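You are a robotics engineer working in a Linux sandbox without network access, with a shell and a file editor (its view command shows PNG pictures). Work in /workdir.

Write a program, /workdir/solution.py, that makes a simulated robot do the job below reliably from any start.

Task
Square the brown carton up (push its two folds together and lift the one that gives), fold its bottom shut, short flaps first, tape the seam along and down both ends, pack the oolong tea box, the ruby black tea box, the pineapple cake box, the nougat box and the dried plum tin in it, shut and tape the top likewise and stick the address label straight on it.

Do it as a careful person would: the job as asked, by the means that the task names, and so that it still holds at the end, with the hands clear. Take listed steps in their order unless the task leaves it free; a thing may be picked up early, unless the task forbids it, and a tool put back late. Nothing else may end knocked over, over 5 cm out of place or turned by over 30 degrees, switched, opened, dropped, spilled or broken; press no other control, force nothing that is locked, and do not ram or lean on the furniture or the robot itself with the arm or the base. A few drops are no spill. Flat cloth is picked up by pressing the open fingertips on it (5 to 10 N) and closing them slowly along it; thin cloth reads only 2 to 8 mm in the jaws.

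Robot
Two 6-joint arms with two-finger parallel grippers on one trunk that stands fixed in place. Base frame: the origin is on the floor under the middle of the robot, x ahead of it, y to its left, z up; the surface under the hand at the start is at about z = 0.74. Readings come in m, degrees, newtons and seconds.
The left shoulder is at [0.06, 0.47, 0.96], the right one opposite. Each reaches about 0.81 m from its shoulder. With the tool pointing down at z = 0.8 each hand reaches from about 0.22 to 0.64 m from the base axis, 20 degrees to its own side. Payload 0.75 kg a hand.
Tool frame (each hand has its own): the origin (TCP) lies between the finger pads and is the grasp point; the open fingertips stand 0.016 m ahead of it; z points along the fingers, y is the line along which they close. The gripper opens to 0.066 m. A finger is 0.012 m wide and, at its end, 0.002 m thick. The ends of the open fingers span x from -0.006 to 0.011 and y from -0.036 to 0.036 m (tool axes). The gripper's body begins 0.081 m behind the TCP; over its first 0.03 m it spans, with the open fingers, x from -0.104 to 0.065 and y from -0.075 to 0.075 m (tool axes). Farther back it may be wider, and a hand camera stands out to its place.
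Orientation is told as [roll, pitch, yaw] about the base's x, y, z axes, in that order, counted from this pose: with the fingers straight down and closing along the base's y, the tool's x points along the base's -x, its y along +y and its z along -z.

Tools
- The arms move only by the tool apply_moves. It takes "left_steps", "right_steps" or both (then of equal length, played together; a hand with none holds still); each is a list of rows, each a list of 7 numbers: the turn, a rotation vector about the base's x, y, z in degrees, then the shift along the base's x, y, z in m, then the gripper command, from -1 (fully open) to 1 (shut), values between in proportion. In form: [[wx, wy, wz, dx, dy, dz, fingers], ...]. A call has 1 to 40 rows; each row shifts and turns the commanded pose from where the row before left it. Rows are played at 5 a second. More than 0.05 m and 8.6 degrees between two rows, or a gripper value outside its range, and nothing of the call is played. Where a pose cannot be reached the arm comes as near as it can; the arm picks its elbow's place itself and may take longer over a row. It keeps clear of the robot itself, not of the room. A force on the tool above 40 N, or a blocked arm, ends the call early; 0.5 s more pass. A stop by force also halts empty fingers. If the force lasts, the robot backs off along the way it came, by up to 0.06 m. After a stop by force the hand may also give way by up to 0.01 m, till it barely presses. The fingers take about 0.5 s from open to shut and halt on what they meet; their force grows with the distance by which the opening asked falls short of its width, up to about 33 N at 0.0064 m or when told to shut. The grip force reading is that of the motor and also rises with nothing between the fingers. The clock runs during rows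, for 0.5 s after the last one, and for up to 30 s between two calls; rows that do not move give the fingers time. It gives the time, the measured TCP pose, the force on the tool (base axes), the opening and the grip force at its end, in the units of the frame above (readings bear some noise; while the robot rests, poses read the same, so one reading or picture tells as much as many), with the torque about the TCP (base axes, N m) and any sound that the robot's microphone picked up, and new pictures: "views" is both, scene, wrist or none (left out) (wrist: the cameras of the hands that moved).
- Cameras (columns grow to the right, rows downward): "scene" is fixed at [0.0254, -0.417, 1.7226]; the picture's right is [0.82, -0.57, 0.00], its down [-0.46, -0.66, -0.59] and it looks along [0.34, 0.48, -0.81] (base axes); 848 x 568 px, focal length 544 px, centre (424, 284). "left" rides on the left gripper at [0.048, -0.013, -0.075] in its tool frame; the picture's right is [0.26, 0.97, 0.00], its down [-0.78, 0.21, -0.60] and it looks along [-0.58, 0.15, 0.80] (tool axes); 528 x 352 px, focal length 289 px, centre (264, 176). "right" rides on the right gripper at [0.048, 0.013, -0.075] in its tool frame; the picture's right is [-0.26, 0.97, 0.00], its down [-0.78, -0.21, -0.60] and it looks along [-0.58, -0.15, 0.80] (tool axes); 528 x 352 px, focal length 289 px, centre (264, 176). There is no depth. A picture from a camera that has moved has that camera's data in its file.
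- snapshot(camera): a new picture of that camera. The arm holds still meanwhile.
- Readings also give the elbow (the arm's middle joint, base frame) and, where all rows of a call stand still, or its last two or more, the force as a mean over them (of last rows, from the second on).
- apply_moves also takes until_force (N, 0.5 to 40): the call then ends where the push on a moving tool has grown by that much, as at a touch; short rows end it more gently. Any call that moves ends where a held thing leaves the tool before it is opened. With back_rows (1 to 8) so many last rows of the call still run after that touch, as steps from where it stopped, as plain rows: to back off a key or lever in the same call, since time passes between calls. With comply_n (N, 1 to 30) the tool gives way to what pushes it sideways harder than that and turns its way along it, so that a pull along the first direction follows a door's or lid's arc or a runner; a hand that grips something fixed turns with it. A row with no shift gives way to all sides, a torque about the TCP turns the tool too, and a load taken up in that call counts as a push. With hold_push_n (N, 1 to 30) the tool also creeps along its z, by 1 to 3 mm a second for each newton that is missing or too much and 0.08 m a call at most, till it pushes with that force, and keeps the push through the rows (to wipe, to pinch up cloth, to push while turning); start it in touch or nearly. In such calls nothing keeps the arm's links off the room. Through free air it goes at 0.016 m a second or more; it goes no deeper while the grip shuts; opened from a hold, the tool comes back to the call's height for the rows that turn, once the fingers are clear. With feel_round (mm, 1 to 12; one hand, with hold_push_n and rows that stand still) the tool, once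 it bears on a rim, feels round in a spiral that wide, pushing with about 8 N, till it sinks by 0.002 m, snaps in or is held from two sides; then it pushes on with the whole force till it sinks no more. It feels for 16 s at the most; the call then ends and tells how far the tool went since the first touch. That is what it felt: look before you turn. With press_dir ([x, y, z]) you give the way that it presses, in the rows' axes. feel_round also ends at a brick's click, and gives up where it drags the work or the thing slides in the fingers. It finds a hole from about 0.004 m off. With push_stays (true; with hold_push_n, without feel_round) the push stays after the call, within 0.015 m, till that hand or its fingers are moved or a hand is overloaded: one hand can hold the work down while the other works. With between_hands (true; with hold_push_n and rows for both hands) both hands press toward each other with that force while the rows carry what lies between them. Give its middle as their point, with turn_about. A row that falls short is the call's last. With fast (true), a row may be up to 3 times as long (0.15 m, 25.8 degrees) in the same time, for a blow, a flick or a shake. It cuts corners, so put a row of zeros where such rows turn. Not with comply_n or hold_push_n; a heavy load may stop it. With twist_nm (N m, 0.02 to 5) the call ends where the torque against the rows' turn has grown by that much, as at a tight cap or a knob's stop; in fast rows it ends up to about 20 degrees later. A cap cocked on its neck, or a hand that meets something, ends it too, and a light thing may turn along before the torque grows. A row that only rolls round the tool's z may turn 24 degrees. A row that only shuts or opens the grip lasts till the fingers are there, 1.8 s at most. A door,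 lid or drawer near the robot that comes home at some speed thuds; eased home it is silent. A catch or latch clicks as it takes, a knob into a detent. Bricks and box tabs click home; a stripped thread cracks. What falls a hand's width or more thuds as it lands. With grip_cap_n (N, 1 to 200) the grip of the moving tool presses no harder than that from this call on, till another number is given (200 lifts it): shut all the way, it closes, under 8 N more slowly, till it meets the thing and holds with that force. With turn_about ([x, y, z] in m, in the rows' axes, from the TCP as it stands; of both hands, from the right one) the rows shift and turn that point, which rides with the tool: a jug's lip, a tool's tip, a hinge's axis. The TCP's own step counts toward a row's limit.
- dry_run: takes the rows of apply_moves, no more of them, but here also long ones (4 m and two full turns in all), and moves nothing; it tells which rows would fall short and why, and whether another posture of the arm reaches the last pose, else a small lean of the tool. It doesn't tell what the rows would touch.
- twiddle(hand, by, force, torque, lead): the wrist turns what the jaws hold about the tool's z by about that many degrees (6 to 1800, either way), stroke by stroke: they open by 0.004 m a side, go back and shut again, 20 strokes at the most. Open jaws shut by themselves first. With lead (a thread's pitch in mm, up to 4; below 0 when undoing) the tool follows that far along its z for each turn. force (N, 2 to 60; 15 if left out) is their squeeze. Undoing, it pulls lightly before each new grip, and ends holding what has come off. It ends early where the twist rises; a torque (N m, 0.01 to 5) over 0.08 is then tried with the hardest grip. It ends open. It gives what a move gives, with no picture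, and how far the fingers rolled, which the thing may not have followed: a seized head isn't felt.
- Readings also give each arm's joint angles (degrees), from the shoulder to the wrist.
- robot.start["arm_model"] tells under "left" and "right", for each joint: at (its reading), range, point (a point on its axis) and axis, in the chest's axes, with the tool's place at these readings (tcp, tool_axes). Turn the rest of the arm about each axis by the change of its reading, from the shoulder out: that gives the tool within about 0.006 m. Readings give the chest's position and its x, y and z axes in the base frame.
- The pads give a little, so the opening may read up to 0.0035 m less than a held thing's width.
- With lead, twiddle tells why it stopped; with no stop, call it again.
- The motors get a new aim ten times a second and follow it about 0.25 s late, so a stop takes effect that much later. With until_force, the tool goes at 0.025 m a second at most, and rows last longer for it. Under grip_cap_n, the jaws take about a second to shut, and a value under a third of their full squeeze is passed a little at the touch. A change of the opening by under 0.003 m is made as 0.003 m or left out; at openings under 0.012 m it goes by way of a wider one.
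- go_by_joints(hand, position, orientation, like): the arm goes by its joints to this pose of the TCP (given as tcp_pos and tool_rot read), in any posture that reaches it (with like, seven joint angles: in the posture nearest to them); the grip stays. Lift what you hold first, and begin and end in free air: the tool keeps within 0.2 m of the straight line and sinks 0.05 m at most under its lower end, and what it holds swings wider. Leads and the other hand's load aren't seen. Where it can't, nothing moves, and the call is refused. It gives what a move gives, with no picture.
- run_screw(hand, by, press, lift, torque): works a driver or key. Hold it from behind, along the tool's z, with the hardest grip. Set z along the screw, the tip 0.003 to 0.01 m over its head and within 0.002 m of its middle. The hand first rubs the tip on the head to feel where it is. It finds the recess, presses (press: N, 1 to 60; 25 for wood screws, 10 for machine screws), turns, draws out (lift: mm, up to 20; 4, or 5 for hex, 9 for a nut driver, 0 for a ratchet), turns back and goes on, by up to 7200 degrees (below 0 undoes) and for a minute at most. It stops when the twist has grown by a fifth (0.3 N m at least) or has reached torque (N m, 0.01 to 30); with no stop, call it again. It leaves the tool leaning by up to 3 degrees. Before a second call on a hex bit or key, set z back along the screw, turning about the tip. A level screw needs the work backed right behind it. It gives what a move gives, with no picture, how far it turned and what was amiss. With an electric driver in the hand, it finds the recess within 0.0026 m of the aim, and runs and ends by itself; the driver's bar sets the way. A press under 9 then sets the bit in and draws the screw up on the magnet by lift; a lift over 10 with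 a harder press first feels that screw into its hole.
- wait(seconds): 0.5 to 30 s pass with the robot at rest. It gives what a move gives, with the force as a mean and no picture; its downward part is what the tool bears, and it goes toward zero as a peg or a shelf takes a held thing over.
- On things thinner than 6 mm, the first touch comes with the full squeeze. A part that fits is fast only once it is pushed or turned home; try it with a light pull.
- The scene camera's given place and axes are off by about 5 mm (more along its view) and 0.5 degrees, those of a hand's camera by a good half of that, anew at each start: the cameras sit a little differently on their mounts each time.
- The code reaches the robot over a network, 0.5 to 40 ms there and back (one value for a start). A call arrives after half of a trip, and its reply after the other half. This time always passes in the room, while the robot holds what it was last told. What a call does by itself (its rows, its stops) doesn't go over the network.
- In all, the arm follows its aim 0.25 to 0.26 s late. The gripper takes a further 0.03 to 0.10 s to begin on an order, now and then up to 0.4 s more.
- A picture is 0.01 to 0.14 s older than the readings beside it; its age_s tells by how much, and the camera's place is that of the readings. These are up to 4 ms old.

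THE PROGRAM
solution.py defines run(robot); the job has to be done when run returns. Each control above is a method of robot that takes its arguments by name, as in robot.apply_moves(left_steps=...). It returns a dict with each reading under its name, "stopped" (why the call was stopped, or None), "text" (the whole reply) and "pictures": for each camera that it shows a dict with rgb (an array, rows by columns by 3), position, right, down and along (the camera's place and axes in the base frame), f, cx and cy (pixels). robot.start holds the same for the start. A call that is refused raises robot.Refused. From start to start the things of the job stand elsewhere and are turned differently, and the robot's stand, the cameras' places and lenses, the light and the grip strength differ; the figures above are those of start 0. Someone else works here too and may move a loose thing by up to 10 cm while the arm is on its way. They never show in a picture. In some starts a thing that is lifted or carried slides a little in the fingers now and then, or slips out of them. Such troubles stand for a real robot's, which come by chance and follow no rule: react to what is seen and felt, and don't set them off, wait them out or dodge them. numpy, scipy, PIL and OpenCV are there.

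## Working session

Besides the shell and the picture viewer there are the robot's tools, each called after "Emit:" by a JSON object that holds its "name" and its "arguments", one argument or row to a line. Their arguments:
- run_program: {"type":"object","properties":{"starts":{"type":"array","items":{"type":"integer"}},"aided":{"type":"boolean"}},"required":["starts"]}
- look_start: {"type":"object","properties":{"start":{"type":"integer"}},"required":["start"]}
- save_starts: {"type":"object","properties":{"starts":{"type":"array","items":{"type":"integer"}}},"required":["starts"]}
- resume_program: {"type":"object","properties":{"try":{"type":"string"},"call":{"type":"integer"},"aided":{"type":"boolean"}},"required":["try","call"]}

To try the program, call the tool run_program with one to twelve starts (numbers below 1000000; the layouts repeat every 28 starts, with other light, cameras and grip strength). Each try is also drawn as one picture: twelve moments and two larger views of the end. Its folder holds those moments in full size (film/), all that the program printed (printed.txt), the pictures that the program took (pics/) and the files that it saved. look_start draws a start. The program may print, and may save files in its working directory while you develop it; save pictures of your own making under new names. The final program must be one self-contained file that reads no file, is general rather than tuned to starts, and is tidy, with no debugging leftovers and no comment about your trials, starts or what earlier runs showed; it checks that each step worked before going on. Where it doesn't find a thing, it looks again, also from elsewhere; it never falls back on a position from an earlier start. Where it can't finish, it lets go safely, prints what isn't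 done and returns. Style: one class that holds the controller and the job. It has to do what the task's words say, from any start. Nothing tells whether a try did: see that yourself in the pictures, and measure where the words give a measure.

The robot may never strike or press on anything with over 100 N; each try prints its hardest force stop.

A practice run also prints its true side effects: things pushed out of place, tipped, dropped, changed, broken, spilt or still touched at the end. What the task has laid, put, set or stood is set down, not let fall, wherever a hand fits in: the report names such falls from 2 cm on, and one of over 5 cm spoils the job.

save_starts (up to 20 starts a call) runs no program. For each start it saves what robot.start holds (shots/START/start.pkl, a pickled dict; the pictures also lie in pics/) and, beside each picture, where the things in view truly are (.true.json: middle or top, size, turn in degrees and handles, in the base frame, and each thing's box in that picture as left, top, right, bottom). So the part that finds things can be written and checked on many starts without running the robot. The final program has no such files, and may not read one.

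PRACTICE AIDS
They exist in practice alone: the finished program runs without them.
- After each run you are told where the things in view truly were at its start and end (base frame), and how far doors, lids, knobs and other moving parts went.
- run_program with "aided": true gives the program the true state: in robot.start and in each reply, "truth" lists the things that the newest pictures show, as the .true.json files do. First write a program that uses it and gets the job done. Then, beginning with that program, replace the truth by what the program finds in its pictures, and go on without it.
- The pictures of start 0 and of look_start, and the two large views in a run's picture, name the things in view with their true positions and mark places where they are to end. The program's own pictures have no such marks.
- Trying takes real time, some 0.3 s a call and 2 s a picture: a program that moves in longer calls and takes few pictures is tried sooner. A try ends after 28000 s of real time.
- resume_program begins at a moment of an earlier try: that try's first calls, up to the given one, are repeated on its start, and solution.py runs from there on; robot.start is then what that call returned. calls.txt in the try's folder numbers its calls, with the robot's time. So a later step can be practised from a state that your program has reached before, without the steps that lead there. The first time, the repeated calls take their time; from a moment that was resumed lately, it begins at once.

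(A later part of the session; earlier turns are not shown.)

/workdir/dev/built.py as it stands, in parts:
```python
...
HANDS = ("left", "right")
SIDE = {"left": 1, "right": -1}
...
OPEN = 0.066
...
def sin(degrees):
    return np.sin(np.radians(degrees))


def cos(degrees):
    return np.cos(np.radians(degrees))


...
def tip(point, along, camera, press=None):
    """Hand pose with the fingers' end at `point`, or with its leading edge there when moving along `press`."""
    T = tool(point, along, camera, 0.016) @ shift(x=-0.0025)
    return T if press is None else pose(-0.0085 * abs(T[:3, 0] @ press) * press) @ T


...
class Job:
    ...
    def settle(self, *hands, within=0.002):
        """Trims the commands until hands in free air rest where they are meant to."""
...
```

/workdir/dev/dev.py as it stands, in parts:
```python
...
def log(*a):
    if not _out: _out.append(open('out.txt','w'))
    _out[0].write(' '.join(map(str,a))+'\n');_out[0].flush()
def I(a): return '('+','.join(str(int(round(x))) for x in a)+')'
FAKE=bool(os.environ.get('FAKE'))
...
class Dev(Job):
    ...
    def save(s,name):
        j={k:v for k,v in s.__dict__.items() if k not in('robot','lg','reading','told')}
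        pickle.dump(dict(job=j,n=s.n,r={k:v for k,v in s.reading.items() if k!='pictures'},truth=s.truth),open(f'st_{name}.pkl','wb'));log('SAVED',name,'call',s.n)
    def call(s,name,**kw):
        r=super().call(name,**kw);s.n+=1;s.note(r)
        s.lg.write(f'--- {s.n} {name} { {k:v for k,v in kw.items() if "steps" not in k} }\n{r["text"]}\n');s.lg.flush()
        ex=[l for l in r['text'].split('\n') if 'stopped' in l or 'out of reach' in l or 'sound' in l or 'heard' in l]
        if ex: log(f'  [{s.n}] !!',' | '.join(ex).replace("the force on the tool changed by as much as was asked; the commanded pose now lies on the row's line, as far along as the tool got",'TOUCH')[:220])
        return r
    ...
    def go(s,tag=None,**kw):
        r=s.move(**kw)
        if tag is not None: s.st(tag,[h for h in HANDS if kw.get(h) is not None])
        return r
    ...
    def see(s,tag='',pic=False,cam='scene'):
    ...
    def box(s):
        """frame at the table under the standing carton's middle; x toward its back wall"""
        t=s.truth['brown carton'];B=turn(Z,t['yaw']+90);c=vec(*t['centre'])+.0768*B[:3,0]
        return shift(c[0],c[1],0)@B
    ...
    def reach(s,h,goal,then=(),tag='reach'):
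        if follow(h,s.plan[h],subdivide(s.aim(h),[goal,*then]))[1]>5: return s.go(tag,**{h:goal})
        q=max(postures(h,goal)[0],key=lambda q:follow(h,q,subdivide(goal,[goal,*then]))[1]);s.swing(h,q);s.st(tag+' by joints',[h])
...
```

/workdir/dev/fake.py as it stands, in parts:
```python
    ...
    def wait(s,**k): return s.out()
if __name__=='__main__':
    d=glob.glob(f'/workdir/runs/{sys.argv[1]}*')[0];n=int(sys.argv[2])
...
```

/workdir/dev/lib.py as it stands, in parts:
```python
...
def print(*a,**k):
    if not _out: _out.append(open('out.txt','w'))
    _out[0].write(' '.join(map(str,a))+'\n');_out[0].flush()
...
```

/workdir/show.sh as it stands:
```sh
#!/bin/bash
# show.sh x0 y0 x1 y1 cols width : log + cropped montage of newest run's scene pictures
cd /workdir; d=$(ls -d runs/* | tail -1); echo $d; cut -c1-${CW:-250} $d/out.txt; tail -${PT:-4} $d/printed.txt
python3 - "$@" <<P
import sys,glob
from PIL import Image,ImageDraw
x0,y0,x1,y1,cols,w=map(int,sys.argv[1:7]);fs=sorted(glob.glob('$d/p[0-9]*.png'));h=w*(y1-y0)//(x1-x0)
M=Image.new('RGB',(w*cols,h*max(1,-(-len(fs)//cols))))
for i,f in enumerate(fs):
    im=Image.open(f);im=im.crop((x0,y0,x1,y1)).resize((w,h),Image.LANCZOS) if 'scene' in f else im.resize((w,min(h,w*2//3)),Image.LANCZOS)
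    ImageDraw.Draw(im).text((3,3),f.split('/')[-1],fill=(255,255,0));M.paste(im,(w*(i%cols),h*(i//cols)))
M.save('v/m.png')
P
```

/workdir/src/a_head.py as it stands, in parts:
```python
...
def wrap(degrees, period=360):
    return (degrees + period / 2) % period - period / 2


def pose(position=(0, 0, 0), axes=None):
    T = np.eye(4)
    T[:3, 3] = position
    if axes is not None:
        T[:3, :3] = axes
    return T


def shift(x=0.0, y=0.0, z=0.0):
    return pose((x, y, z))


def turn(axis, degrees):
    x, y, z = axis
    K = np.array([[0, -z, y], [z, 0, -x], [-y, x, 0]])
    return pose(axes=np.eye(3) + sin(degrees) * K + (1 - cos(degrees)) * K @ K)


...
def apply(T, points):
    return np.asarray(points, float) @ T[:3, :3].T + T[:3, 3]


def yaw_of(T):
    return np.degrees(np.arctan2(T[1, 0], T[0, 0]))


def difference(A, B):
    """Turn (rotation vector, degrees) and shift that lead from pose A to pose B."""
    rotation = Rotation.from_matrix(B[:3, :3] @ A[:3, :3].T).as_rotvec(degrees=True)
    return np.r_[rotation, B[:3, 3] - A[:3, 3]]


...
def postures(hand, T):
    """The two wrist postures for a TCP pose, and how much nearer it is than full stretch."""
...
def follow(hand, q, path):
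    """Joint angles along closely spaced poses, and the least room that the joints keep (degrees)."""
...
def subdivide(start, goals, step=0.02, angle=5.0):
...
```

```bash
cd /workdir && ./show.sh 200 100 700 480 2 500
```

```text
runs/045_start0
       carton(319,-17,866,-89,90) fbf=90 lbf=90 rbf=90 
[311] 496s reach l:(393,158,950) e(0,1,-1) r(0,0,0) F(2,0,2) w66 
[312] 502s reach r:(399,-188,955) e(0,0,4) r(-1,0,0) F(1,1,2) w66 
[313] 503s near l:(413,150,866) e(-2,1,0) r(0,0,0) F(1,0,3) w66 r:(419,-181,870) e(-1,-1,3) r(0,0,-1) F(1,-1,2) w66 
[314] 505s squeeze pad l:(421,129,865) e(6,9,-2) r(1,0,2) F(-4,14,4) w66 r:(426,-160,869) e(6,-10,3) r(-1,0,-2) F(-4,-13,1) w65 
       carton(321,-13,866,-89,90) Kbf=90 
[316] 507s lift l:(420,129,889) e(5,10,-8) r(1,0,1) F(0,12,-5) w65 r:(425,-159,900) e(5,-9,4) r(-1,0,-2) F(1,-12,-3) w65 
       carton(321,-13,892,-89,90) 
[318] 508s down l:(421,129,864) e(6,9,-2) r(0,0,1) F(-4,15,4) w65 r:(424,-160,870) e(5,-9,3) r(-1,0,-2) F(-4,-16,3) w65 
       carton(321,-13,866,-89,90) 
[320] 509s off l:(414,150,869) e(-1,1,2) r(0,0,0) F(4,-2,-4) w66 r:(419,-180,872) e(-2,0,6) r(-1,0,-1) F(3,2,-3) w66 
[322] 511s near l:(394,140,867) e(0,0,0) r(0,0,0) F(-4,1,2) w0 r:(399,-165,873) e(-1,1,6) r(0,0,-1) F(-4,-1,1) w0 
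[323] 513s squeeze shut l:(400,118,864) e(6,8,-3) r(0,0,1) F(-4,12,2) w0 r:(405,-143,871) e(6,-8,5) r(-1,0,-2) F(-3,-12,2) w0 
       carton(320,-10,866,-89,90) 
[325] 514s lift l:(401,118,893) e(6,8,-4) r(1,0,1) F(-1,14,-3) w0 r:(405,-143,899) e(6,-8,3) r(-1,0,-2) F(-1,-14,-3) w0 
[327] 516s down l:(400,118,863) e(5,8,-3) r(0,0,1) F(-4,14,2) w0 r:(405,-143,871) e(6,-8,5) r(0,0,-2) F(-2,-15,2) w0 
[329] 517s off l:(394,139,867) e(0,-1,0) r(0,0,0) F(3,-2,-3) w0 r:(398,-165,872) e(-1,0,6) r(0,-1,-1) F(3,1,-3) w0 
[331] 519s near l:(394,144,867) e(0,0,0) r(0,0,0) F(4,-2,-4) w66 r:(399,-161,872) e(0,0,6) r(0,0,-1) F(-3,-2,2) w66 
[332] 520s squeeze fast l:(400,123,864) e(6,9,-3) r(0,0,1) F(-4,16,2) w66 r:(403,-139,869) e(4,-8,3) r(-1,0,-1) F(-3,-14,2) w66 
       carton(320,-6,866,-89,90) 
[334] 521s lift l:(400,124,894) e(5,10,-3) r(1,0,1) F(-1,13,-2) w66 r:(403,-139,900) e(4,-7,4) r(-1,-1,-1) F(0,-12,-2) w66 
[336] 523s down l:(399,124,862) e(4,10,-4) r(1,-1,0) F(-4,18,2) w66 r:(404,-138,870) e(5,-7,4) r(-1,-1,-1) F(-2,-16,2) w66 
[338] 524s off l:(393,144,866) e(-1,0,0) r(0,0,0) F(4,-2,-3) w66 r:(397,-160,872) e(-2,2,5) r(0,-1,0) F(2,2,-3) w66 
[340] 524s near l:(394,149,866) e(0,1,0) r(0,0,0) F(5,-2,-4) w66 r:(399,-155,872) e(-1,2,6) r(0,0,-1) F(-4,-3,1) w66 
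[341] 526s squeeze between l:(397,127,867) e(2,1,1) r(0,0,0) F(-4,5,1) w66 r:(400,-136,872) e(1,-1,5) r(0,0,-1) F(-4,-5,2) w66 
       carton(320,-2,866,-89,90) 
time_s: 528.7
left_tcp_pos: [0.4008, 0.1296, 0.8784]
left_tool_rot: [4.8, 64.7, 96.3]
left_force: [-0.7, 16.7, -2.7]
left_wrist_torque: [-0.15, 0.04, -0.54]
left_gripper_width: 0.0659
left_grasp_force: 0.1
left_joint angles: [25.3, 27.1, 0.0, 115.0, 93.8, 54.5, 44.9]
left_elbow: [0.2311, 0.3892, 1.2]
right_tcp_pos: [0.3929, -0.1299, 0.8749]
right_tool_rot: [-2.8, 61.5, -91.0]
right_force: [-0.3, -16.7, -4.2]
right_wrist_torque: [0.18, 0.04, 0.56]
right_gripper_width: 0.0659
right_grasp_force: 0.1
right_joint angles: [25.9, 26.5, 0.0, 114.1, 87.9, 53.7, 47.6]
right_elbow: [0.2281, -0.388, 1.201
[343] 529s between l:(400,127,877) e(6,1,10) r(1,1,1) F(-1,17,-3) w66 r:(403,-136,882) e(4,0,16) r(-2,1,-2) F(0,-17,-4) w66 
[345] 530s down l:(400,125,881) e(5,-1,15) r(-1,-2,0) F(2,18,0) w66 r:(408,-136,887) e(9,-1,21) r(2,-2,-1) F(0,-19,3) w66 
       carton(322,-4,868,-88,90) 
[347] 531s off l:(390,131,891) e(-4,-17,24) r(-2,-2,-1) F(4,-3,-2) w66 r:(399,-142,893) e(0,15,26) r(3,-2,1) F(4,3,-3) w66 
       carton(322,-4,866,-88,90) 
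```

```bash
cd /workdir && cat > solution.py <<'E'
import sys; sys.path.insert(0,'/workdir/dev')
from dev import *
def run(robot):
    b=Dev(robot,'043_start0/st_gunhome');b.see();L=.1135
    b.opening.update(left=OPEN,right=OPEN)
    def grab(h,C,gap,p,az=0,w=OPEN):
        s=SIDE[h]
        T=turn(Z,az*s)@tip((0,0,0),(0,-s*cos(p),-sin(p)),Z,-s*Y)
        if az: T=pose(-T[:3,1]*w/2*np.sign(T[1,1]*-s))@T
        return C@shift(y=s*(L+gap))@T
    def test(name,pen,p,az=0,w=OPEN,speed=.03,roll=0):
        B=b.box();C=B@shift(z=.858);b.opening.update(left=w,right=w)
        b.go('near',**{h:grab(h,C,.02,p,az,w) for h in HANDS})
        b.go(f'squeeze {name}',**{h:grab(h,C,-pen,p,az,w) for h in HANDS},speed=.03);b.see()
        b.go('lift',**{h:grab(h,shift(z=.04)@C,-pen,p,az,w) for h in HANDS},speed=speed);b.see(pic=True)
        if roll:
            b.go('roll',**{h:grab(h,shift(z=.04)@C@turn(Y,roll),-pen,p,az,w) for h in HANDS},speed=speed);b.see(pic=True)
            b.go('back',**{h:grab(h,shift(z=.04)@C,-pen,p,az,w) for h in HANDS},speed=speed);b.see()
        b.go('down',**{h:grab(h,C,-pen,p,az,w) for h in HANDS},speed=.03);b.see()
        b.go('off',**{h:grab(h,C,.02,p,az,w) for h in HANDS});b.see()
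    C=b.box()@shift(z=.866)
    for h in HANDS: b.reach(h,shift(z=.08)@grab(h,C,.04,25),[grab(h,C,.025,25)])
    test('az8',.010,25,az=8)
    test('az-20',.010,25,az=-20)
    test('shut az25',.010,25,az=25,w=0)
    test('az25',.010,25,az=25,roll=20)
E
python3 dev/fake.py 043_start0 309 2>&1 | tail -3 | cut -c1-150
```

```text
[347] 491s back l:(414,118,912) q(-34,18,124,-129,36,-31) m46 r:(413,-154,911) q(28,17,126,121,40,34) m52 
[349] 491s down l:(417,116,861) q(-34,25,124,-136,40,-23) m39 r:(418,-152,861) q(28,24,126,127,44,26) m46 
[351] 491s off l:(416,150,871) q(-30,24,128,-132,43,-23) m43 r:(416,-186,870) q(23,23,129,123,47,26) m47 
```

Emit:
{"name": "resume_program", "arguments": {
  "try": "043_start0",
  "call": 309,
  "aided": true
}}

```text
start 0: the program ran to its end; ended at 537 s after 43 calls; force stops 0; side effects: none; picture: runs/046_start0/film.png
truly, at the start (base frame, m): brown carton middle [0.47, 0.155, 0.742], turned -90.0 degrees; oolong tea box middle [0.555, 0.452, 0.766], turned -92.0 degrees; brown carton inside top [0.425, 0.155, 0.818], turned -90.0 degrees; ruby black tea box middle [0.551, 0.358, 0.766], turned -92.0 degrees; pineapple cake box middle [0.442, 0.456, 0.764], turned -92.0 degrees; nougat box middle [0.438, 0.362, 0.764], turned -92.0 degrees; dried plum tin middle [0.343, 0.413, 0.766], turned -92.0 degrees; address label middle [0.419, -0.387, 0.815], turned -91.0 degrees; label feeder middle [0.445, -0.388, 0.777], turned -91.0 degrees; white parts board middle [0.455, 0.409, 0.743], turned -92.0 degrees; brown carton left bottom flap middle [0.385, 0.19, 0.748], turned to 0.0 degrees (shut 90.0, open 0.0); brown carton front bottom flap middle [0.381, 0.155, 0.742], turned to 0.0 degrees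 (shut 90.0, open 0.0); brown carton left wall middle [0.47, 0.19, 0.748], turned to 2.0 degrees (shut 90.0, open 0.0); red tape gun middle [0.492, -0.218, 0.769], turned 3.0 degrees; brown carton left top flap middle [0.555, 0.19, 0.748], turned to 0.0 degrees (shut 90.0, open 0.0); brown carton front top flap middle [0.559, 0.155, 0.742], turned to 0.0 degrees (shut 90.0, open 0.0)
truly, at the end (base frame, m): brown carton middle [0.326, -0.002, 0.866], turned -89.0 degrees; oolong tea box middle [0.555, 0.452, 0.766], turned -92.0 degrees; brown carton inside top [0.403, -0.001, 0.911], turned -89.0 degrees; ruby black tea box middle [0.551, 0.358, 0.766], turned -92.0 degrees; pineapple cake box middle [0.442, 0.456, 0.764], turned -92.0 degrees; nougat box middle [0.438, 0.362, 0.764], turned -92.0 degrees; dried plum tin middle [0.343, 0.413, 0.766], turned -92.0 degrees; address label middle [0.419, -0.387, 0.815], turned -91.0 degrees; brown carton right wall middle [0.406, -0.112, 0.866], turned to 89.9 degrees (shut 90.0, open 0.0); brown carton left wall middle [0.4, 0.111, 0.866], turned to 89.9 degrees (shut 90.0, open 0.0); brown carton right top flap middle [0.405, -0.113, 0.782], turned to -0.3 degrees (shut 90.0, open 0.0); brown carton right bottom flap middle [0.405, -0.074, 0.913], turned to 89.9 degrees (shut 90.0, open 0.0); brown carton left bottom flap middle [0.401, 0.073, 0.913], turned to 89.9 degrees (shut 90.0, open 0.0); red tape gun middle [0.485, -0.207, 0.769], turned 10.0 degrees; brown carton back bottom flap middle [0.442, 0.0, 0.917], turned to 90.2 degrees (shut 90.0, open 0.0); brown carton back wall middle [0.48, 0.001, 0.866], turned to 90.1 degrees (shut 90.0, open 0.0)
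truly, parts that move: brown carton left bottom flap turns from 90 (shut) to 0 (open) degrees: 0 at the start, 0 to 90 on the way, 89.9 at the end; brown carton front bottom flap turns from 90 (shut) to 0 (open) degrees: 0 at the start, 0 to 90.3 on the way, 90.2 at the end; brown carton left wall turns from 90 (shut) to 0 (open) degrees: 2 at the start, 2 to 90 on the way, 89.9 at the end; brown carton left top flap turns from 90 (shut) to 0 (open) degrees: 0 at the start, 0 to 0 on the way, 0 at the end; brown carton front top flap turns from 90 (shut) to 0 (open) degrees: 0 at the start, 0 to 1.3 on the way, 1.3 at the end; brown carton right wall turns from 90 (shut) to 0 (open) degrees: 89.9 at the start, 89.9 to 89.9 on the way, 89.9 at the end; brown carton right top flap turns from 90 (shut) to 0 (open) degrees: -0.3 at the start, -0.3 to -0.3 on the way, -0.3 at the end; brown carton right bottom flap turns from 90 (shut) to 0 (open) degrees: 90 at the start, 89.9 to 90 on the way, 89.9 at the end
```

```bash
cd /workdir && ./show.sh 200 100 700 480 3 420 | grep -v -e near -e off
```

```text
runs/046_start0
       carton(319,-17,866,-89,90) fbf=90 lbf=90 rbf=90 
[311] 496s reach l:(393,158,950) e(0,1,-1) r(0,0,0) F(2,0,2) w66 
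[312] 502s reach r:(399,-188,955) e(0,0,4) r(-1,0,0) F(1,1,2) w66 
[314] 505s squeeze az8 l:(429,121,859) e(6,9,-3) r(0,0,1) F(-4,13,2) w66 r:(434,-151,865) e(6,-9,3) r(-1,0,-2) F(-4,-13,2) w66 
       carton(319,-13,866,-90,90) Kbf=90 
[316] 507s lift l:(429,122,898) e(5,10,-4) r(1,0,1) F(-1,12,-3) w66 r:(432,-150,906) e(4,-8,4) r(-1,-1,-1) F(1,-11,-2) w66 
[318] 509s down l:(429,121,859) e(5,9,-3) r(1,0,1) F(-4,15,3) w66 r:(433,-150,865) e(5,-8,2) r(-1,-1,-2) F(-4,-16,2) w66 
[323] 513s squeeze az-20 l:(374,129,860) e(5,8,-2) r(1,0,1) F(-4,13,2) w66 r:(379,-153,867) e(5,-8,4) r(-1,0,-2) F(-4,-12,2) w66 
       carton(320,-9,866,-89,90) 
[325] 515s lift l:(374,129,898) e(5,8,-5) r(1,1,1) F(-2,15,-3) w65 r:(378,-153,906) e(5,-8,3) r(-1,0,-2) F(-1,-13,-3) w65 
[327] 517s down l:(374,129,858) e(5,8,-5) r(1,0,1) F(-4,15,2) w65 r:(379,-152,865) e(5,-8,3) r(-1,0,-2) F(-3,-15,2) w65 
[332] 522s squeeze shut az25 l:(391,121,860) e(6,9,-3) r(1,0,1) F(-2,12,2) w0 r:(397,-137,866) e(7,-7,4) r(-1,0,-3) F(-2,-11,2) w0 
       carton(320,-6,867,-89,90) 
[334] 524s lift l:(392,120,895) e(6,8,-8) r(1,1,1) F(-1,13,-5) w0 r:(395,-137,904) e(5,-8,2) r(-1,1,-2) F(-1,-12,-3) w0 
       carton(320,-6,882,-89,89) 
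[336] 526s down l:(391,121,858) e(6,9,-4) r(0,1,2) F(-4,13,2) w0 r:(396,-137,866) e(6,-7,3) r(-1,1,-3) F(-1,-12,3) w0 
       carton(326,-6,868,-89,90) 
       carton(326,-6,866,-89,90) 
[341] 530s squeeze az25 l:(429,140,860) e(7,9,-2) r(0,0,2) F(-5,14,3) w65 r:(434,-148,864) e(7,-9,2) r(-1,0,-2) F(-3,-14,3) w65 
       carton(328,-3,866,-89,90) 
[343] 531s lift l:(427,141,895) e(5,10,-7) r(1,0,1) F(-1,13,-5) w65 r:(433,-147,906) e(6,-8,3) r(-1,0,-2) F(0,-13,-3) w65 
       carton(326,-2,903,-89,90) 
[345] 533s roll l:(429,139,888) e(6,9,-7) r(1,0,1) F(-4,11,1) w65 r:(433,-149,897) e(5,-10,2) r(-1,0,-1) F(-4,-11,1) w65 
       carton(336,-3,927,-89,109) 
[347] 535s back l:(428,140,897) e(6,10,-6) r(1,0,1) F(6,8,-4) w65 r:(433,-148,906) e(6,-9,3) r(-1,0,-2) F(3,-8,-2) w65 
       carton(327,-2,901,-89,89) 
[349] 536s down l:(429,140,860) e(7,10,-3) r(1,0,2) F(-4,18,5) w65 r:(434,-148,868) e(7,-9,6) r(-1,0,-2) F(-4,-16,4) w65 
       carton(328,-2,866,-89,90) 
       carton(326,-2,866,-89,90) 
```

```bash
cd /workdir && cat > dev/t_turn.py <<'E'
import sys; sys.path.insert(0,'/workdir/dev')
from dev import *
L=.1135
def grab(h,C,a,gap,sg,cam,p0=32,al=35):
    s=SIDE[h];p=p0*cos(a)
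    T=turn(Z,sg*al*s)@tip((0,0,0),(0,-s*cos(p),-sin(p)),cam*Z,-s*Y)
    T=pose(-T[:3,1]*OPEN/2*np.sign(T[1,1]*-s))@T
    return C@turn(Y,sg*a)@shift(y=s*(L+gap))@T
for sg in(1,-1):
  for cam in(1,-1):
    for h in HANDS:
        o=[]
        for x,y in((.30,-.06),(.30,.05),(.36,0),(.42,-.06),(.42,.05)):
            P=[grab(h,shift(x,y,.855),0,0,sg,cam)]+[grab(h,shift(.38,y,.93),a,0,sg,cam) for a in range(0,181,10)]+[grab(h,shift(.38,y,.803),180,0,sg,cam)]
            P=subdivide(P[0],P)
            o.append([int(follow(h,q,P)[1]) for q in postures(h,P[0])[0]])
        print(sg,cam,h,o)
E
python3 dev/t_turn.py
```

```text
1 1 left [[-127, -249], [-58, 3], [-62, 8], [-69, 17], [-58, 20]]
1 1 right [[-57, 4], [-127, -248], [-62, 8], [-57, 19], [-68, 18]]
1 -1 left [[-248, -68], [4, -57], [9, -62], [19, -68], [23, -57]]
1 -1 right [[4, -56], [-247, -67], [9, -62], [24, -56], [19, -67]]
-1 1 left [[3, -176], [6, -173], [5, -174], [3, -176], [6, -173]]
-1 1 right [[6, -173], [3, -176], [5, -174], [6, -173], [3, -176]]
-1 -1 left [[-177, 2], [-174, 5], [-175, 4], [-177, 2], [-174, 5]]
-1 -1 right [[-174, 5], [-176, 3], [-175, 4], [-174, 5], [-176, 3]]
```

```bash
cd /workdir && cat >> dev/t_turn.py <<'E'
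for sg,cam,br in((-1,1,0),(1,1,1)):
    h='left';x,y=.36,0
    P=[grab(h,shift(x,y,.855),0,0,sg,cam)]+[grab(h,shift(.38,y,.93),a,0,sg,cam) for a in range(0,181,10)]+[grab(h,shift(.38,y,.803),180,0,sg,cam)]
    print([I(q) for q in follow(h,postures(h,P[0])[0][br],P)[0][::2]])
E
python3 dev/t_turn.py | tail -2
```

```text
['(-26,33,103,-61,74,-46)', '(-26,22,100,-56,74,-51)', '(-27,16,109,-59,60,-35)', '(-28,14,115,-66,51,-13)', '(-27,15,118,-74,49,11)', '(-27,16,117,-77,49,30)', '(-26,16,115,-74,48,43)', '(-28,14,115,-70,43,53)', '(-31,10,118,-71,33,66)', '(-35,6,124,-92,20,98)', '(-38,28,131,-155,38,170)']
['(-40,16,135,25,-31,166)', '(-35,6,125,85,-20,101)', '(-31,10,119,108,-33,68)', '(-28,13,116,109,-43,54)', '(-27,16,116,105,-48,43)', '(-27,16,118,102,-48,30)', '(-28,14,119,105,-48,11)', '(-28,13,116,113,-51,-13)', '(-28,16,109,121,-60,-35)', '(-26,22,100,124,-74,-52)', '(-25,41,98,119,-72,-43)']
```

```bash
cd /workdir && cat > dev/t_turn.py <<'E'
import sys; sys.path.insert(0,'/workdir/dev')
from dev import *
L=.1135
def grab(h,C,a,gap,sg=-1,cam=1,p0=32,al=35):
    s=SIDE[h];p=p0*cos(a)
    T=turn(Z,sg*al*s)@tip((0,0,0),(0,-s*cos(p),-sin(p)),cam*Z,-s*Y)
    T=pose(-T[:3,1]*OPEN/2*np.sign(T[1,1]*-s))@T
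    return C@turn(Y,sg*a)@shift(y=s*(L+gap))@T
if __name__=='__main__':
  for sg,cam in((1,1),(-1,1),(1,-1),(-1,-1)):
    for a0 in(-10,0,10,20,30):
        A=[a0];tw=0;h='left'
        while abs(tw)<180:
            tw+=difference(grab(h,np.eye(4),A[-1],0,sg,cam),grab(h,np.eye(4),A[-1]+2,0,sg,cam))[1];A.append(A[-1]+2)
        o=[]
        for x,y in((.30,-.06),(.30,.05),(.36,0),(.42,-.06),(.42,.05)):
            P=[grab(h,shift(x,y,.855),a0,0,sg,cam)]+[grab(h,shift(.38,y,.93),a,0,sg,cam) for a in A[::5]]+[grab(h,shift(.38,y,.803),A[-1],0,sg,cam)]
            P=subdivide(P[0],P)
            o.append(max(int(follow(h,q,P)[1]) for q in postures(h,P[0])[0]))
        print(sg,cam,a0,A[-1],o,P[0][:3,2],P[-1][:3,2])
E
python3 dev/t_turn.py
```

```text
1 1 -10 206 [-127, -70, -74, -80, 1] [ 0.5723 -0.6983 -0.4299] [-0.6629 -0.7181 -0.212 ]
1 1 0 214 [-127, 0, 3, 7, 0] [ 0.4864 -0.6947 -0.5299] [-0.6752 -0.7329 -0.0833]
1 1 10 222 [3, -4, -1, 3, -4] [ 0.3908 -0.6983 -0.5997] [-0.6599 -0.7496  0.0515]
1 1 20 230 [0, -8, -4, 0, -8] [ 0.2951 -0.7089 -0.6406] [-0.6143 -0.7669  0.1855]
1 1 30 238 [-3, -9, -7, -3, -9] [ 0.2072 -0.7252 -0.6566] [-0.5381 -0.7835  0.3107]
-1 1 -10 206 [-27, -26, -25, -27, -26] [-0.5723 -0.6983 -0.4299] [ 0.6629 -0.7181 -0.212 ]
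-1 1 0 214 [-32, -33, -32, -32, -33] [-0.4864 -0.6947 -0.5299] [ 0.6752 -0.7329 -0.0833]
-1 1 10 222 [-38, -40, -38, -38, -40] [-0.3908 -0.6983 -0.5997] [ 0.6599 -0.7496  0.0515]
-1 1 20 230 [-44, -47, -45, -44, -47] [-0.2951 -0.7089 -0.6406] [ 0.6143 -0.7669  0.1855]
-1 1 30 238 [-51, -56, -53, -51, -56] [-0.2072 -0.7252 -0.6566] [ 0.5381 -0.7835  0.3107]
1 -1 -10 206 [-79, -69, -73, -79, 1] [ 0.5723 -0.6983 -0.4299] [-0.6629 -0.7181 -0.212 ]
1 -1 0 214 [-84, 4, 9, 7, 13] [ 0.4864 -0.6947 -0.5299] [-0.6752 -0.7329 -0.0833]
1 -1 10 222 [4, 9, 7, 4, 9] [ 0.3908 -0.6983 -0.5997] [-0.6599 -0.7496  0.0515]
1 -1 20 230 [1, 5, 4, 1, 5] [ 0.2951 -0.7089 -0.6406] [-0.6143 -0.7669  0.1855]
1 -1 30 238 [-1, 3, 1, -1, 3] [ 0.2072 -0.7252 -0.6566] [-0.5381 -0.7835  0.3107]
-1 -1 -10 206 [-27, -26, -25, -27, -26] [-0.5723 -0.6983 -0.4299] [ 0.6629 -0.7181 -0.212 ]
-1 -1 0 214 [-32, -33, -32, -32, -33] [-0.4864 -0.6947 -0.5299] [ 0.6752 -0.7329 -0.0833]
-1 -1 10 222 [-38, -40, -38, -38, -40] [-0.3908 -0.6983 -0.5997] [ 0.6599 -0.7496  0.0515]
-1 -1 20 230 [-44, -48, -45, -44, -48] [-0.2951 -0.7089 -0.6406] [ 0.6143 -0.7669  0.1855]
-1 -1 30 238 [-51, -56, -52, -51, -56] [-0.2072 -0.7252 -0.6566] [ 0.5381 -0.7835  0.3107]
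```

```bash
cd /workdir && cat > dev/t_turn.py <<'E'
import sys; sys.path.insert(0,'/workdir/dev')
from dev import *
import itertools
L=.1135;W=.02
PTS=np.array([*itertools.product((-.022,.022),(-.075,.075),(-.075,-.1)),*itertools.product((.045,.065),(-.025,.025),(-.075,-.095)),*itertools.product((-.07,-.11),(-.022,.022),(-.092,-.135)),(0,W/2,.016),(0,-W/2,.016)])
def grab(h,C,a,gap,sg=-1,cam=1,al=45):
    s=SIDE[h]
    T=turn(Z,sg*al*s)@tip((0,0,0),(0,-s,0),cam*Z)
    T=pose(-T[:3,1]*(W/2+.002)*np.sign(T[1,1]*-s))@T
    return C@turn(Y,sg*a)@shift(y=s*(L+gap))@T
if __name__=='__main__':
  for al in(40,45,50):
   for sg,cam in((1,1),(-1,1),(1,-1),(-1,-1)):
    for a0 in(45,):
        o=[];h='left'
        for x,y in((.30,-.1),(.30,.1),(.36,0),(.42,-.1),(.42,.1)):
            P=[grab(h,shift(x,y,.82),a0,0,sg,cam,al)]+[grab(h,shift(x,y,.88),a,0,sg,cam,al) for a in range(a0,a0+91,10)]+[grab(h,shift(x,y,.82),a0+90,0,sg,cam,al)]
            P=subdivide(P[0],P)
            o.append([int(follow(h,q,P)[1]) for q in postures(h,P[0])[0]])
        low=[apply(T,PTS)[apply(T,PTS)[:,2].argmin()]-(x,y,0) for T in(P[0],P[-1])]
        print(al,sg,cam,a0,o,I(low[0]*1000),I(low[1]*1000),int(1000*min(apply(T,PTS[:-2])[:,1].min()-y-L for T in P)))
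E
python3 dev/t_turn.py
```

```text
40 1 1 45 [[-110, 28], [-2, 19], [-15, 28], [-33, 14], [-13, 18]] (-110,218,771) (66,207,797) 29
40 -1 1 45 [[-10, -150], [19, -2], [17, -140], [13, -133], [24, -132]] (110,218,771) (-66,207,797) 29
40 1 -1 45 [[-110, -20], [19, -2], [17, -15], [13, -33], [24, -13]] (-66,207,797) (110,218,771) 29
40 -1 -1 45 [[-151, 28], [-2, 19], [-140, 28], [-134, 14], [-133, 18]] (66,207,797) (-110,218,771) 29
45 1 1 45 [[-119, 16], [-6, 18], [-20, 27], [-38, 12], [-17, 16]] (-117,214,777) (71,204,803) 19
45 -1 1 45 [[-25, -163], [15, -6], [8, -144], [7, -141], [24, -134]] (117,214,777) (-71,204,803) 19
45 1 -1 45 [[-119, -25], [15, -6], [8, -20], [7, -38], [24, -17]] (-71,204,803) (117,214,777) 19
45 -1 -1 45 [[-163, 16], [-6, 18], [-145, 27], [-142, 12], [-135, 16]] (71,204,803) (-117,214,777) 19
50 1 1 45 [[-131, 0], [-10, 18], [-24, 24], [-138, 10], [-20, 13]] (-123,209,783) (77,200,808) 10
50 -1 1 45 [[26, -43], [5, -10], [-1, -150], [-9, -155], [23, -138]] (123,209,783) (-77,200,808) 10
50 1 -1 45 [[-43, 26], [5, -10], [-1, -24], [-139, -43], [23, -20]] (-77,200,808) (123,209,783) 10
50 -1 -1 45 [[-180, 0], [-10, 18], [-151, 24], [-156, 10], [-139, 13]] (77,200,808) (-123,209,783) 10
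```

```bash
cd /workdir && python3 - <<'E'
s=open('dev/dev.py').read()
s=s.replace("""        t=s.truth['brown carton'];B=""","""        t=s.truth['brown carton'];B=""")
s+='''
def upright(b):
    t=b.truth['brown carton inside'];return shift(*t['top'][:2],0)@turn(Z,wrap(t['yaw']+90,180))
'''
open('dev/dev.py','w').write(s)
E
cat > solution.py <<'E'
import sys; sys.path.insert(0,'/workdir/dev')
from dev import *
def run(robot):
    b=Dev(robot,'043_start0/st_gunhome');b.see();L=.1135;W=.02
    b.opening.update(left=W,right=W)
    def grab(h,C,a,gap):
        s=SIDE[h]
        T=turn(Z,42*s)@tip((0,0,0),(0,-s,0),Z)
        T=pose(-T[:3,1]*(W/2+.002)*np.sign(T[1,1]*-s))@T
        return C@turn(Y,50+a)@shift(y=s*(L+gap))@T
    B=b.box();pen=.010
    for z0,z1 in((.848,.8185),(.8185,.8105)):
        C=B@shift(z=z0);U=B@shift(z=.895);D=B@shift(z=z1-.002)
        P={h:[grab(h,C,0,-pen)]+[grab(h,U,a,-pen) for a in range(0,91,10)]+[grab(h,D,90,-pen)] for h in HANDS}
        if z0>.84:
            for h in HANDS: b.reach(h,shift(z=.08)@grab(h,C,0,.04),[grab(h,C,0,.025)]+P[h])
        b.go('near',**{h:grab(h,C,0,.02) for h in HANDS});b.settle(*HANDS)
        b.go('squeeze',**{h:P[h][0] for h in HANDS},speed=.03);b.see(pic=True)
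        b.go('lift',**{h:P[h][1] for h in HANDS},speed=.06);b.see()
        b.go('turn',**{h:P[h][2:11] for h in HANDS},spin=25);b.see(pic=True)
        b.go('down',**{h:P[h][11] for h in HANDS},speed=.06);b.see(pic=True)
        b.go('release',**{h:[grab(h,D,90,.02)] for h in HANDS},speed=.05);b.see()
        if z0>.84: b.go('back',**{h:[grab(h,B@shift(z=.85),a,.025) for a in range(90,-1,-15)] for h in HANDS})
    b.go('up',**{h:[shift(z=.16)@grab(h,D,90,.04)] for h in HANDS});b.see();b.save('turned')
    B=shift(.39,0,0) if FAKE else upright(b);log(B[:3,3],yaw_of(B));Hh=.845
    b.B=B
    b.opening.update(left=OPEN,right=OPEN)
    short=lambda h,d,z:B@tip((0,SIDE[h]*(.11-d),Hh+z),(0,-SIDE[h]*cos(62),-sin(62)),-Z)
    for h in HANDS: b.reach(h,short(h,.035,.13),[short(h,-.052,-.025)])
    for d,z in((.035,.058),(-.02,.05),(-.045,.025),(-.052,-.025)):
        b.go('short',**{h:short(h,d,z) for h in HANDS},speed=.05);b.see()
    b.call('wait',seconds=4);b.see(pic=True)
    b.opening.update(left=0,right=0)
    b.go('up',**{h:[short(h,-.06,.03),short(h,-.06,.11)] for h in HANDS});b.see()
    lng=lambda h,d,z:B@tip((SIDE[h]*(.075-d),SIDE[h]*.01,Hh+z),(0,-SIDE[h]*cos(45),-sin(45)),-Z)
    b.go('over',**{h:lng(h,.03,.11) for h in HANDS})
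    for d,z in((.03,.055),(-.02,.05),(-.045,.025),(-.052,-.025)):
        b.go('long',**{h:lng(h,d,z) for h in HANDS},speed=.05);b.see()
    b.call('wait',seconds=4);b.see(pic=True)
    b.go('up',**{h:[lng(h,-.06,.03),lng(h,-.06,.12),shift(0,SIDE[h]*.2,0)@lng(h,.075,.15)] for h in HANDS});b.see(pic=True);b.save('splayed')
E
python3 dev/fake.py 043_start0 309 2>&1 | cut -c1-150
```

```text
[311] 491s reach by joints l:(395,155,934) q(-34,6,132,57,-25,98) m46 
[312] 491s reach by joints r:(401,-187,947) q(27,5,134,-68,-31,-93) m44 
[313] 491s near l:(393,133,854) q(-38,22,131,33,-35,121) m47 r:(399,-165,853) q(31,21,133,-44,-38,-118) m45 
[317] 491s squeeze l:(392,106,849) q(-42,24,127,29,-32,122) m46 r:(396,-138,849) q(36,22,130,-39,-35,-118) m48 
[319] 491s lift l:(392,105,912) q(-42,16,126,38,-24,112) m52 r:(397,-136,911) q(36,14,129,-49,-29,-106) m49 
[321] 491s turn l:(397,108,903) q(-26,39,86,115,-81,-24) m24 r:(401,-139,902) q(23,39,87,-118,-85,21) m20 
[323] 491s down l:(399,107,823) q(-26,49,85,114,-78,-15) m21 r:(403,-139,823) q(23,48,86,-117,-81,13) m22 
[325] 491s release l:(396,139,836) q(-23,47,89,115,-79,-12) m23 r:(401,-171,836) q(19,47,89,-119,-82,10) m23 
[327] 491s back l:(386,144,847) q(-37,21,132,35,-35,121) m46 r:(391,-175,847) q(30,20,134,-45,-38,-117) m44 
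[328] 491s near l:(391,135,821) q(-38,27,130,30,-39,126) m43 r:(397,-167,820) q(31,27,133,-40,-42,-123) m43 
[332] 491s squeeze l:(392,106,819) q(-42,29,126,26,-36,126) m41 r:(396,-138,819) q(36,28,129,-35,-39,-123) m42 
[334] 491s lift l:(392,105,912) q(-42,16,126,38,-24,112) m52 r:(397,-137,911) q(36,14,129,-49,-29,-106) m49 
[336] 491s turn l:(397,108,902) q(-26,39,86,115,-81,-24) m24 r:(402,-139,902) q(23,39,87,-118,-85,21) m20 
[338] 491s down l:(399,108,814) q(-26,50,85,114,-77,-15) m20 r:(403,-139,814) q(23,49,85,-117,-81,12) m21 
[340] 491s release l:(396,139,828) q(-23,48,89,115,-79,-12) m22 r:(402,-171,827) q(19,48,89,-119,-82,10) m22 
[342] 491s up l:(395,160,990) q(-21,28,89,118,-89,-28) m16 r:(401,-191,989) q(17,29,89,-121,-94,26) m11 
SAVED turned call 343
[0.39 0.   0.  ] 0.0
[344] 491s reach l:(392,79,994) q(-42,18,84,156,-61,-124) m19 
[345] 491s reach r:(392,-79,994) q(42,18,84,-156,-61,124) m19 
[346] 491s short l:(389,80,917) q(-42,22,92,153,-50,-117) m22 r:(389,-80,917) q(42,22,92,-153,-50,117) m22 
[348] 491s short l:(393,137,925) q(-36,17,102,150,-48,-108) m25 r:(393,-137,925) q(36,17,102,-150,-48,108) m25 
[350] 491s short l:(391,163,883) q(-33,17,107,146,-45,-101) m29 r:(391,-163,883) q(33,17,107,-146,-45,101) m29 
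[352] 491s short l:(391,171,833) q(-32,22,110,140,-39,-93) m35 r:(391,-171,833) q(32,22,110,-140,-39,93) m35 
[356] 491s up l:(394,177,988) q(-31,9,101,152,-58,-109) m23 r:(394,-177,988) q(31,9,101,-152,-58,109) m23 
[358] 491s over l:(437,16,975) q(-40,29,77,135,-51,-108) m40 r:(348,-16,973) q(47,17,96,-133,-41,107) m42 
[359] 491s long l:(434,19,913) q(-40,33,82,130,-45,-99) m37 r:(344,-20,911) q(47,22,101,-123,-35,96) m48 
[361] 491s long l:(490,21,914) q(-36,41,68,133,-51,-102) m29 r:(295,-20,924) q(53,17,109,-119,-29,94) m53 
[363] 491s long l:(515,21,889) q(-34,47,61,133,-53,-101) m23 r:(269,-22,880) q(56,18,114,-108,-25,84) m52 
[365] 491s long l:(524,20,840) q(-34,53,60,130,-50,-96) m17 r:(262,-23,830) q(57,25,116,-88,-23,63) m45 
[369] 491s up l:(388,222,1018) q(-18,2,110,131,-62,-87) m43 r:(394,-221,1010) q(18,2,110,-131,-62,87) m43 
SAVED splayed call 370
```

Emit:
{"name": "resume_program", "arguments": {
  "try": "043_start0",
  "call": 309,
  "aided": true
}}

```text
start 0: the program ran to its end; ended at 570 s after 56 calls; force stops 0; side effects: none; picture: runs/047_start0/film.png
truly, at the start (base frame, m): brown carton middle [0.47, 0.155, 0.742], turned -90.0 degrees; oolong tea box middle [0.555, 0.452, 0.766], turned -92.0 degrees; brown carton inside top [0.425, 0.155, 0.818], turned -90.0 degrees; ruby black tea box middle [0.551, 0.358, 0.766], turned -92.0 degrees; pineapple cake box middle [0.442, 0.456, 0.764], turned -92.0 degrees; nougat box middle [0.438, 0.362, 0.764], turned -92.0 degrees; dried plum tin middle [0.343, 0.413, 0.766], turned -92.0 degrees; address label middle [0.419, -0.387, 0.815], turned -91.0 degrees; label feeder middle [0.445, -0.388, 0.777], turned -91.0 degrees; white parts board middle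 [0.455, 0.409, 0.743], turned -92.0 degrees; brown carton left bottom flap middle [0.385, 0.19, 0.748], turned to 0.0 degrees (shut 90.0, open 0.0); brown carton front bottom flap middle [0.381, 0.155, 0.742], turned to 0.0 degrees (shut 90.0, open 0.0); brown carton left wall middle [0.47, 0.19, 0.748], turned to 2.0 degrees (shut 90.0, open 0.0); red tape gun middle [0.492, -0.218, 0.769], turned 3.0 degrees; brown carton left top flap middle [0.555, 0.19, 0.748], turned to 0.0 degrees (shut 90.0, open 0.0); brown carton front top flap middle [0.559, 0.155, 0.742], turned to 0.0 degrees (shut 90.0, open 0.0)
truly, at the end (base frame, m): brown carton middle [0.48, -0.003, 0.792], turned -85.0 degrees; oolong tea box middle [0.555, 0.452, 0.766], turned -92.0 degrees; brown carton inside top [0.404, -0.01, 0.748], turned -85.0 degrees; ruby black tea box middle [0.551, 0.358, 0.766], turned -92.0 degrees; pineapple cake box middle [0.442, 0.456, 0.764], turned -92.0 degrees; nougat box middle [0.438, 0.362, 0.764], turned -92.0 degrees; dried plum tin middle [0.343, 0.413, 0.766], turned -92.0 degrees; address label middle [0.419, -0.387, 0.815], turned -91.0 degrees; brown carton right top flap middle [0.418, -0.156, 0.854], turned to -66.3 degrees (shut 90.0, open 0.0); brown carton left top flap middle [0.39, 0.136, 0.855], turned to -66.1 degrees (shut 90.0, open 0.0); brown carton right wall middle [0.414, -0.122, 0.792], turned to 89.9 degrees (shut 90.0, open 0.0); brown carton left wall middle [0.393, 0.101, 0.792], turned to 89.9 degrees (shut 90.0, open 0.0); red tape gun middle [0.485, -0.207, 0.769], turned 10.0 degrees; brown carton back top flap middle [0.292, -0.021, 0.858], turned to -67.6 degrees (shut 90.0, open 0.0); label feeder middle [0.445,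 -0.388, 0.777], turned -91.0 degrees; brown carton front top flap middle [0.515, 0.0, 0.858], turned to -67.5 degrees (shut 90.0, open 0.0)
truly, parts that move: brown carton left bottom flap turns from 90 (shut) to 0 (open) degrees: 0 at the start, 0 to 90 on the way, 89.9 at the end; brown carton front bottom flap turns from 90 (shut) to 0 (open) degrees: 0 at the start, 0 to 90.3 on the way, 90.2 at the end; brown carton left wall turns from 90 (shut) to 0 (open) degrees: 2 at the start, 2 to 90 on the way, 89.9 at the end; brown carton left top flap turns from 90 (shut) to 0 (open) degrees: 0 at the start, -114.9 to 0 on the way, -66.1 at the end; brown carton front top flap turns from 90 (shut) to 0 (open) degrees: 0 at the start, -116.4 to 0 on the way, -67.5 at the end; brown carton right wall turns from 90 (shut) to 0 (open) degrees: 89.9 at the start, 89.9 to 90 on the way, 89.9 at the end; brown carton right top flap turns from 90 (shut) to 0 (open) degrees: -0.3 at the start, -114.9 to -0.3 on the way, -66.3 at the end; brown carton right bottom flap turns from 90 (shut) to 0 (open) degrees: 90 at the start, 89.9 to 90 on the way, 89.9 at the end
```

```bash
cd /workdir && ./show.sh 200 100 700 480 3 420
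```

```text
runs/047_start0
       carton(319,-17,866,-89,90) fbf=90 lbf=90 rbf=90 
[311] 494s reach by joints l:(390,158,928) e(1,0,0) r(0,0,0) F(-3,2,1) w0 
[312] 497s reach by joints r:(397,-189,929) e(1,1,1) r(0,0,0) F(0,0,-2) w66 
[313] 499s near l:(389,136,849) e(-1,-1,1) r(0,0,0) F(-2,3,3) w20 r:(397,-169,849) e(2,0,1) r(0,0,0) F(-2,-2,2) w21 
[315] 501s squeeze l:(397,116,846) e(7,9,-2) r(0,1,2) F(-5,15,6) w19 r:(403,-148,847) e(8,-9,-1) r(0,0,-2) F(-3,-15,6) w20 
       carton(326,-13,866,-89,90) Kbf=90 
[317] 502s lift l:(397,118,887) e(6,10,-8) r(1,1,2) F(-1,12,-4) w19 r:(403,-147,888) e(8,-7,-7) r(-1,1,-2) F(0,-12,-5) w19 
       carton(326,-12,908,-89,90) 
[319] 508s turn l:(397,118,893) e(4,10,-5) r(1,0,0) F(-6,11,1) w19 r:(401,-147,895) e(4,-8,-3) r(-1,0,-1) F(-5,-10,1) w20 
       carton(420,-9,965,-89,178) 
[321] 510s down l:(398,117,818) e(5,10,-2) r(1,0,0) F(-7,11,6) w19 r:(402,-147,821) e(5,-8,1) r(0,0,-1) F(-5,-12,6) w20 
       carton(419,-11,895,-89,180) 
[323] 512s release l:(392,139,817) e(-1,1,-3) r(0,0,0) F(5,-3,-4) w20 r:(398,-170,819) e(0,-1,0) r(0,0,0) F(4,2,-3) w21 
[325] 516s back l:(389,143,848) e(-1,0,-2) r(0,0,0) F(1,0,3) w20 r:(395,-173,849) e(-1,1,-1) r(0,0,0) F(2,1,2) w21 
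[326] 517s near l:(389,137,818) e(-1,0,0) r(0,0,0) F(-3,2,3) w20 r:(395,-169,819) e(-1,0,1) r(0,0,0) F(-2,-2,3) w21 
[327] 519s squeeze l:(397,116,816) e(6,8,-2) r(0,0,1) F(-5,14,6) w19 r:(401,-148,817) e(7,-9,-1) r(0,0,-2) F(-5,-14,5) w20 
       carton(425,-12,895,-89,180) 
[329] 521s lift l:(395,117,885) e(5,10,-9) r(1,1,1) F(-1,12,-4) w19 r:(399,-147,891) e(4,-8,-4) r(-1,1,-1) F(-1,-11,-3) w19 
       carton(424,-9,968,-89,179) 
[331] 527s turn l:(397,117,893) e(3,9,-5) r(1,0,0) F(-6,11,1) w19 r:(402,-148,895) e(4,-9,-3) r(-1,0,-1) F(-5,-10,0) w20 
       carton(478,-12,862,-89,89) 
[333] 529s down l:(399,117,811) e(6,9,-1) r(0,0,0) F(-6,11,6) w19 r:(403,-148,814) e(6,-9,2) r(-1,0,-1) F(-6,-12,8) w20 
       carton(479,-11,792,-89,90) 
[335] 531s release l:(392,139,811) e(-1,1,-1) r(0,1,0) F(5,-3,-4) w20 r:(397,-171,812) e(-1,-1,1) r(0,0,0) F(4,2,-4) w21 
[337] 533s up l:(392,159,969) e(0,1,-3) r(1,0,0) F(-1,-1,-2) w20 r:(398,-189,971) e(-1,0,-1) r(0,0,0) F(0,1,-2) w21 
SAVED turned call 338
[ 0.402 -0.012  0.   ] 1.0
[339] 536s reach l:(401,70,989) e(1,2,-1) r(0,0,0) F(-4,5,-2) w66 
[340] 538s reach r:(403,-93,989) e(0,-1,-1) r(0,0,0) F(-4,-4,-2) w66 
[341] 541s short l:(400,68,916) e(0,0,-2) r(0,0,0) F(1,-1,2) w66 r:(400,-92,917) e(-3,0,-1) r(0,0,0) F(1,1,2) w66 
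[343] 542s short l:(398,120,911) e(-2,-4,1) r(0,0,0) F(5,-7,-1) w66 r:(402,-143,912) e(-2,4,1) r(1,0,0) F(4,7,-1) w66 
       carton(478,-6,792,-88,90) ltf=-28 rtf=-28 
[345] 544s short l:(400,145,887) e(1,-3,1) r(0,-1,0) F(0,-4,5) w66 r:(404,-169,888) e(-1,3,3) r(1,0,0) F(0,2,5) w66 
       ltf=-62 rtf=-60 
[347] 545s short l:(400,156,837) e(1,1,2) r(0,0,0) F(1,-1,5) w66 r:(407,-179,836) e(2,0,1) r(0,0,-1) F(0,0,5) w66 
       ltf=-114 rtf=-114 
[351] 552s up l:(401,165,969) e(2,2,-1) r(1,0,1) F(-1,0,-3) w0 r:(408,-189,969) e(3,-2,-1) r(0,0,0) F(-1,0,-3) w0 
       carton(476,8,792,-78,90) ltf=-66 rtf=-66 
[353] 554s over l:(447,8,967) e(1,0,-2) r(1,0,1) F(-6,5,0) w0 r:(357,-34,967) e(0,-1,-2) r(0,0,0) F(-4,-4,0) w0 
[354] 556s long l:(446,7,914) e(0,-1,1) r(0,0,0) F(1,0,3) w0 r:(356,-31,915) e(-1,2,2) r(0,0,0) F(1,0,4) w0 
[356] 558s long l:(489,5,907) e(-7,-5,-1) r(0,1,-1) F(-12,2,1) w0 r:(313,-35,912) e(6,-1,4) r(0,-1,-1) F(8,6,0) w0 
       carton(478,-2,792,-83,90) Ktf=-28 ftf=-28 
[358] 559s long l:(515,5,889) e(-6,-5,6) r(0,0,-1) F(-13,4,6) w0 r:(290,-34,890) e(7,0,7) r(1,0,-1) F(5,1,6) w0 
       carton(480,-3,792,-84,90) Ktf=-60 ftf=-57 
[360] 561s long l:(536,13,840) e(7,3,7) r(-1,0,1) F(-6,4,5) w0 r:(272,-33,835) e(-3,1,2) r(0,0,0) F(-1,0,4) w0 
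       Ktf=-116 ftf=-116 
[364] 570s up l:(403,210,1007) e(1,2,-1) r(0,0,0) F(5,-2,0) w0 r:(402,-229,1005) e(0,2,-3) r(0,0,0) F(-4,-1,-1) w0 
       Ktf=-68 ftf=-68 
SAVED splayed call 365
```

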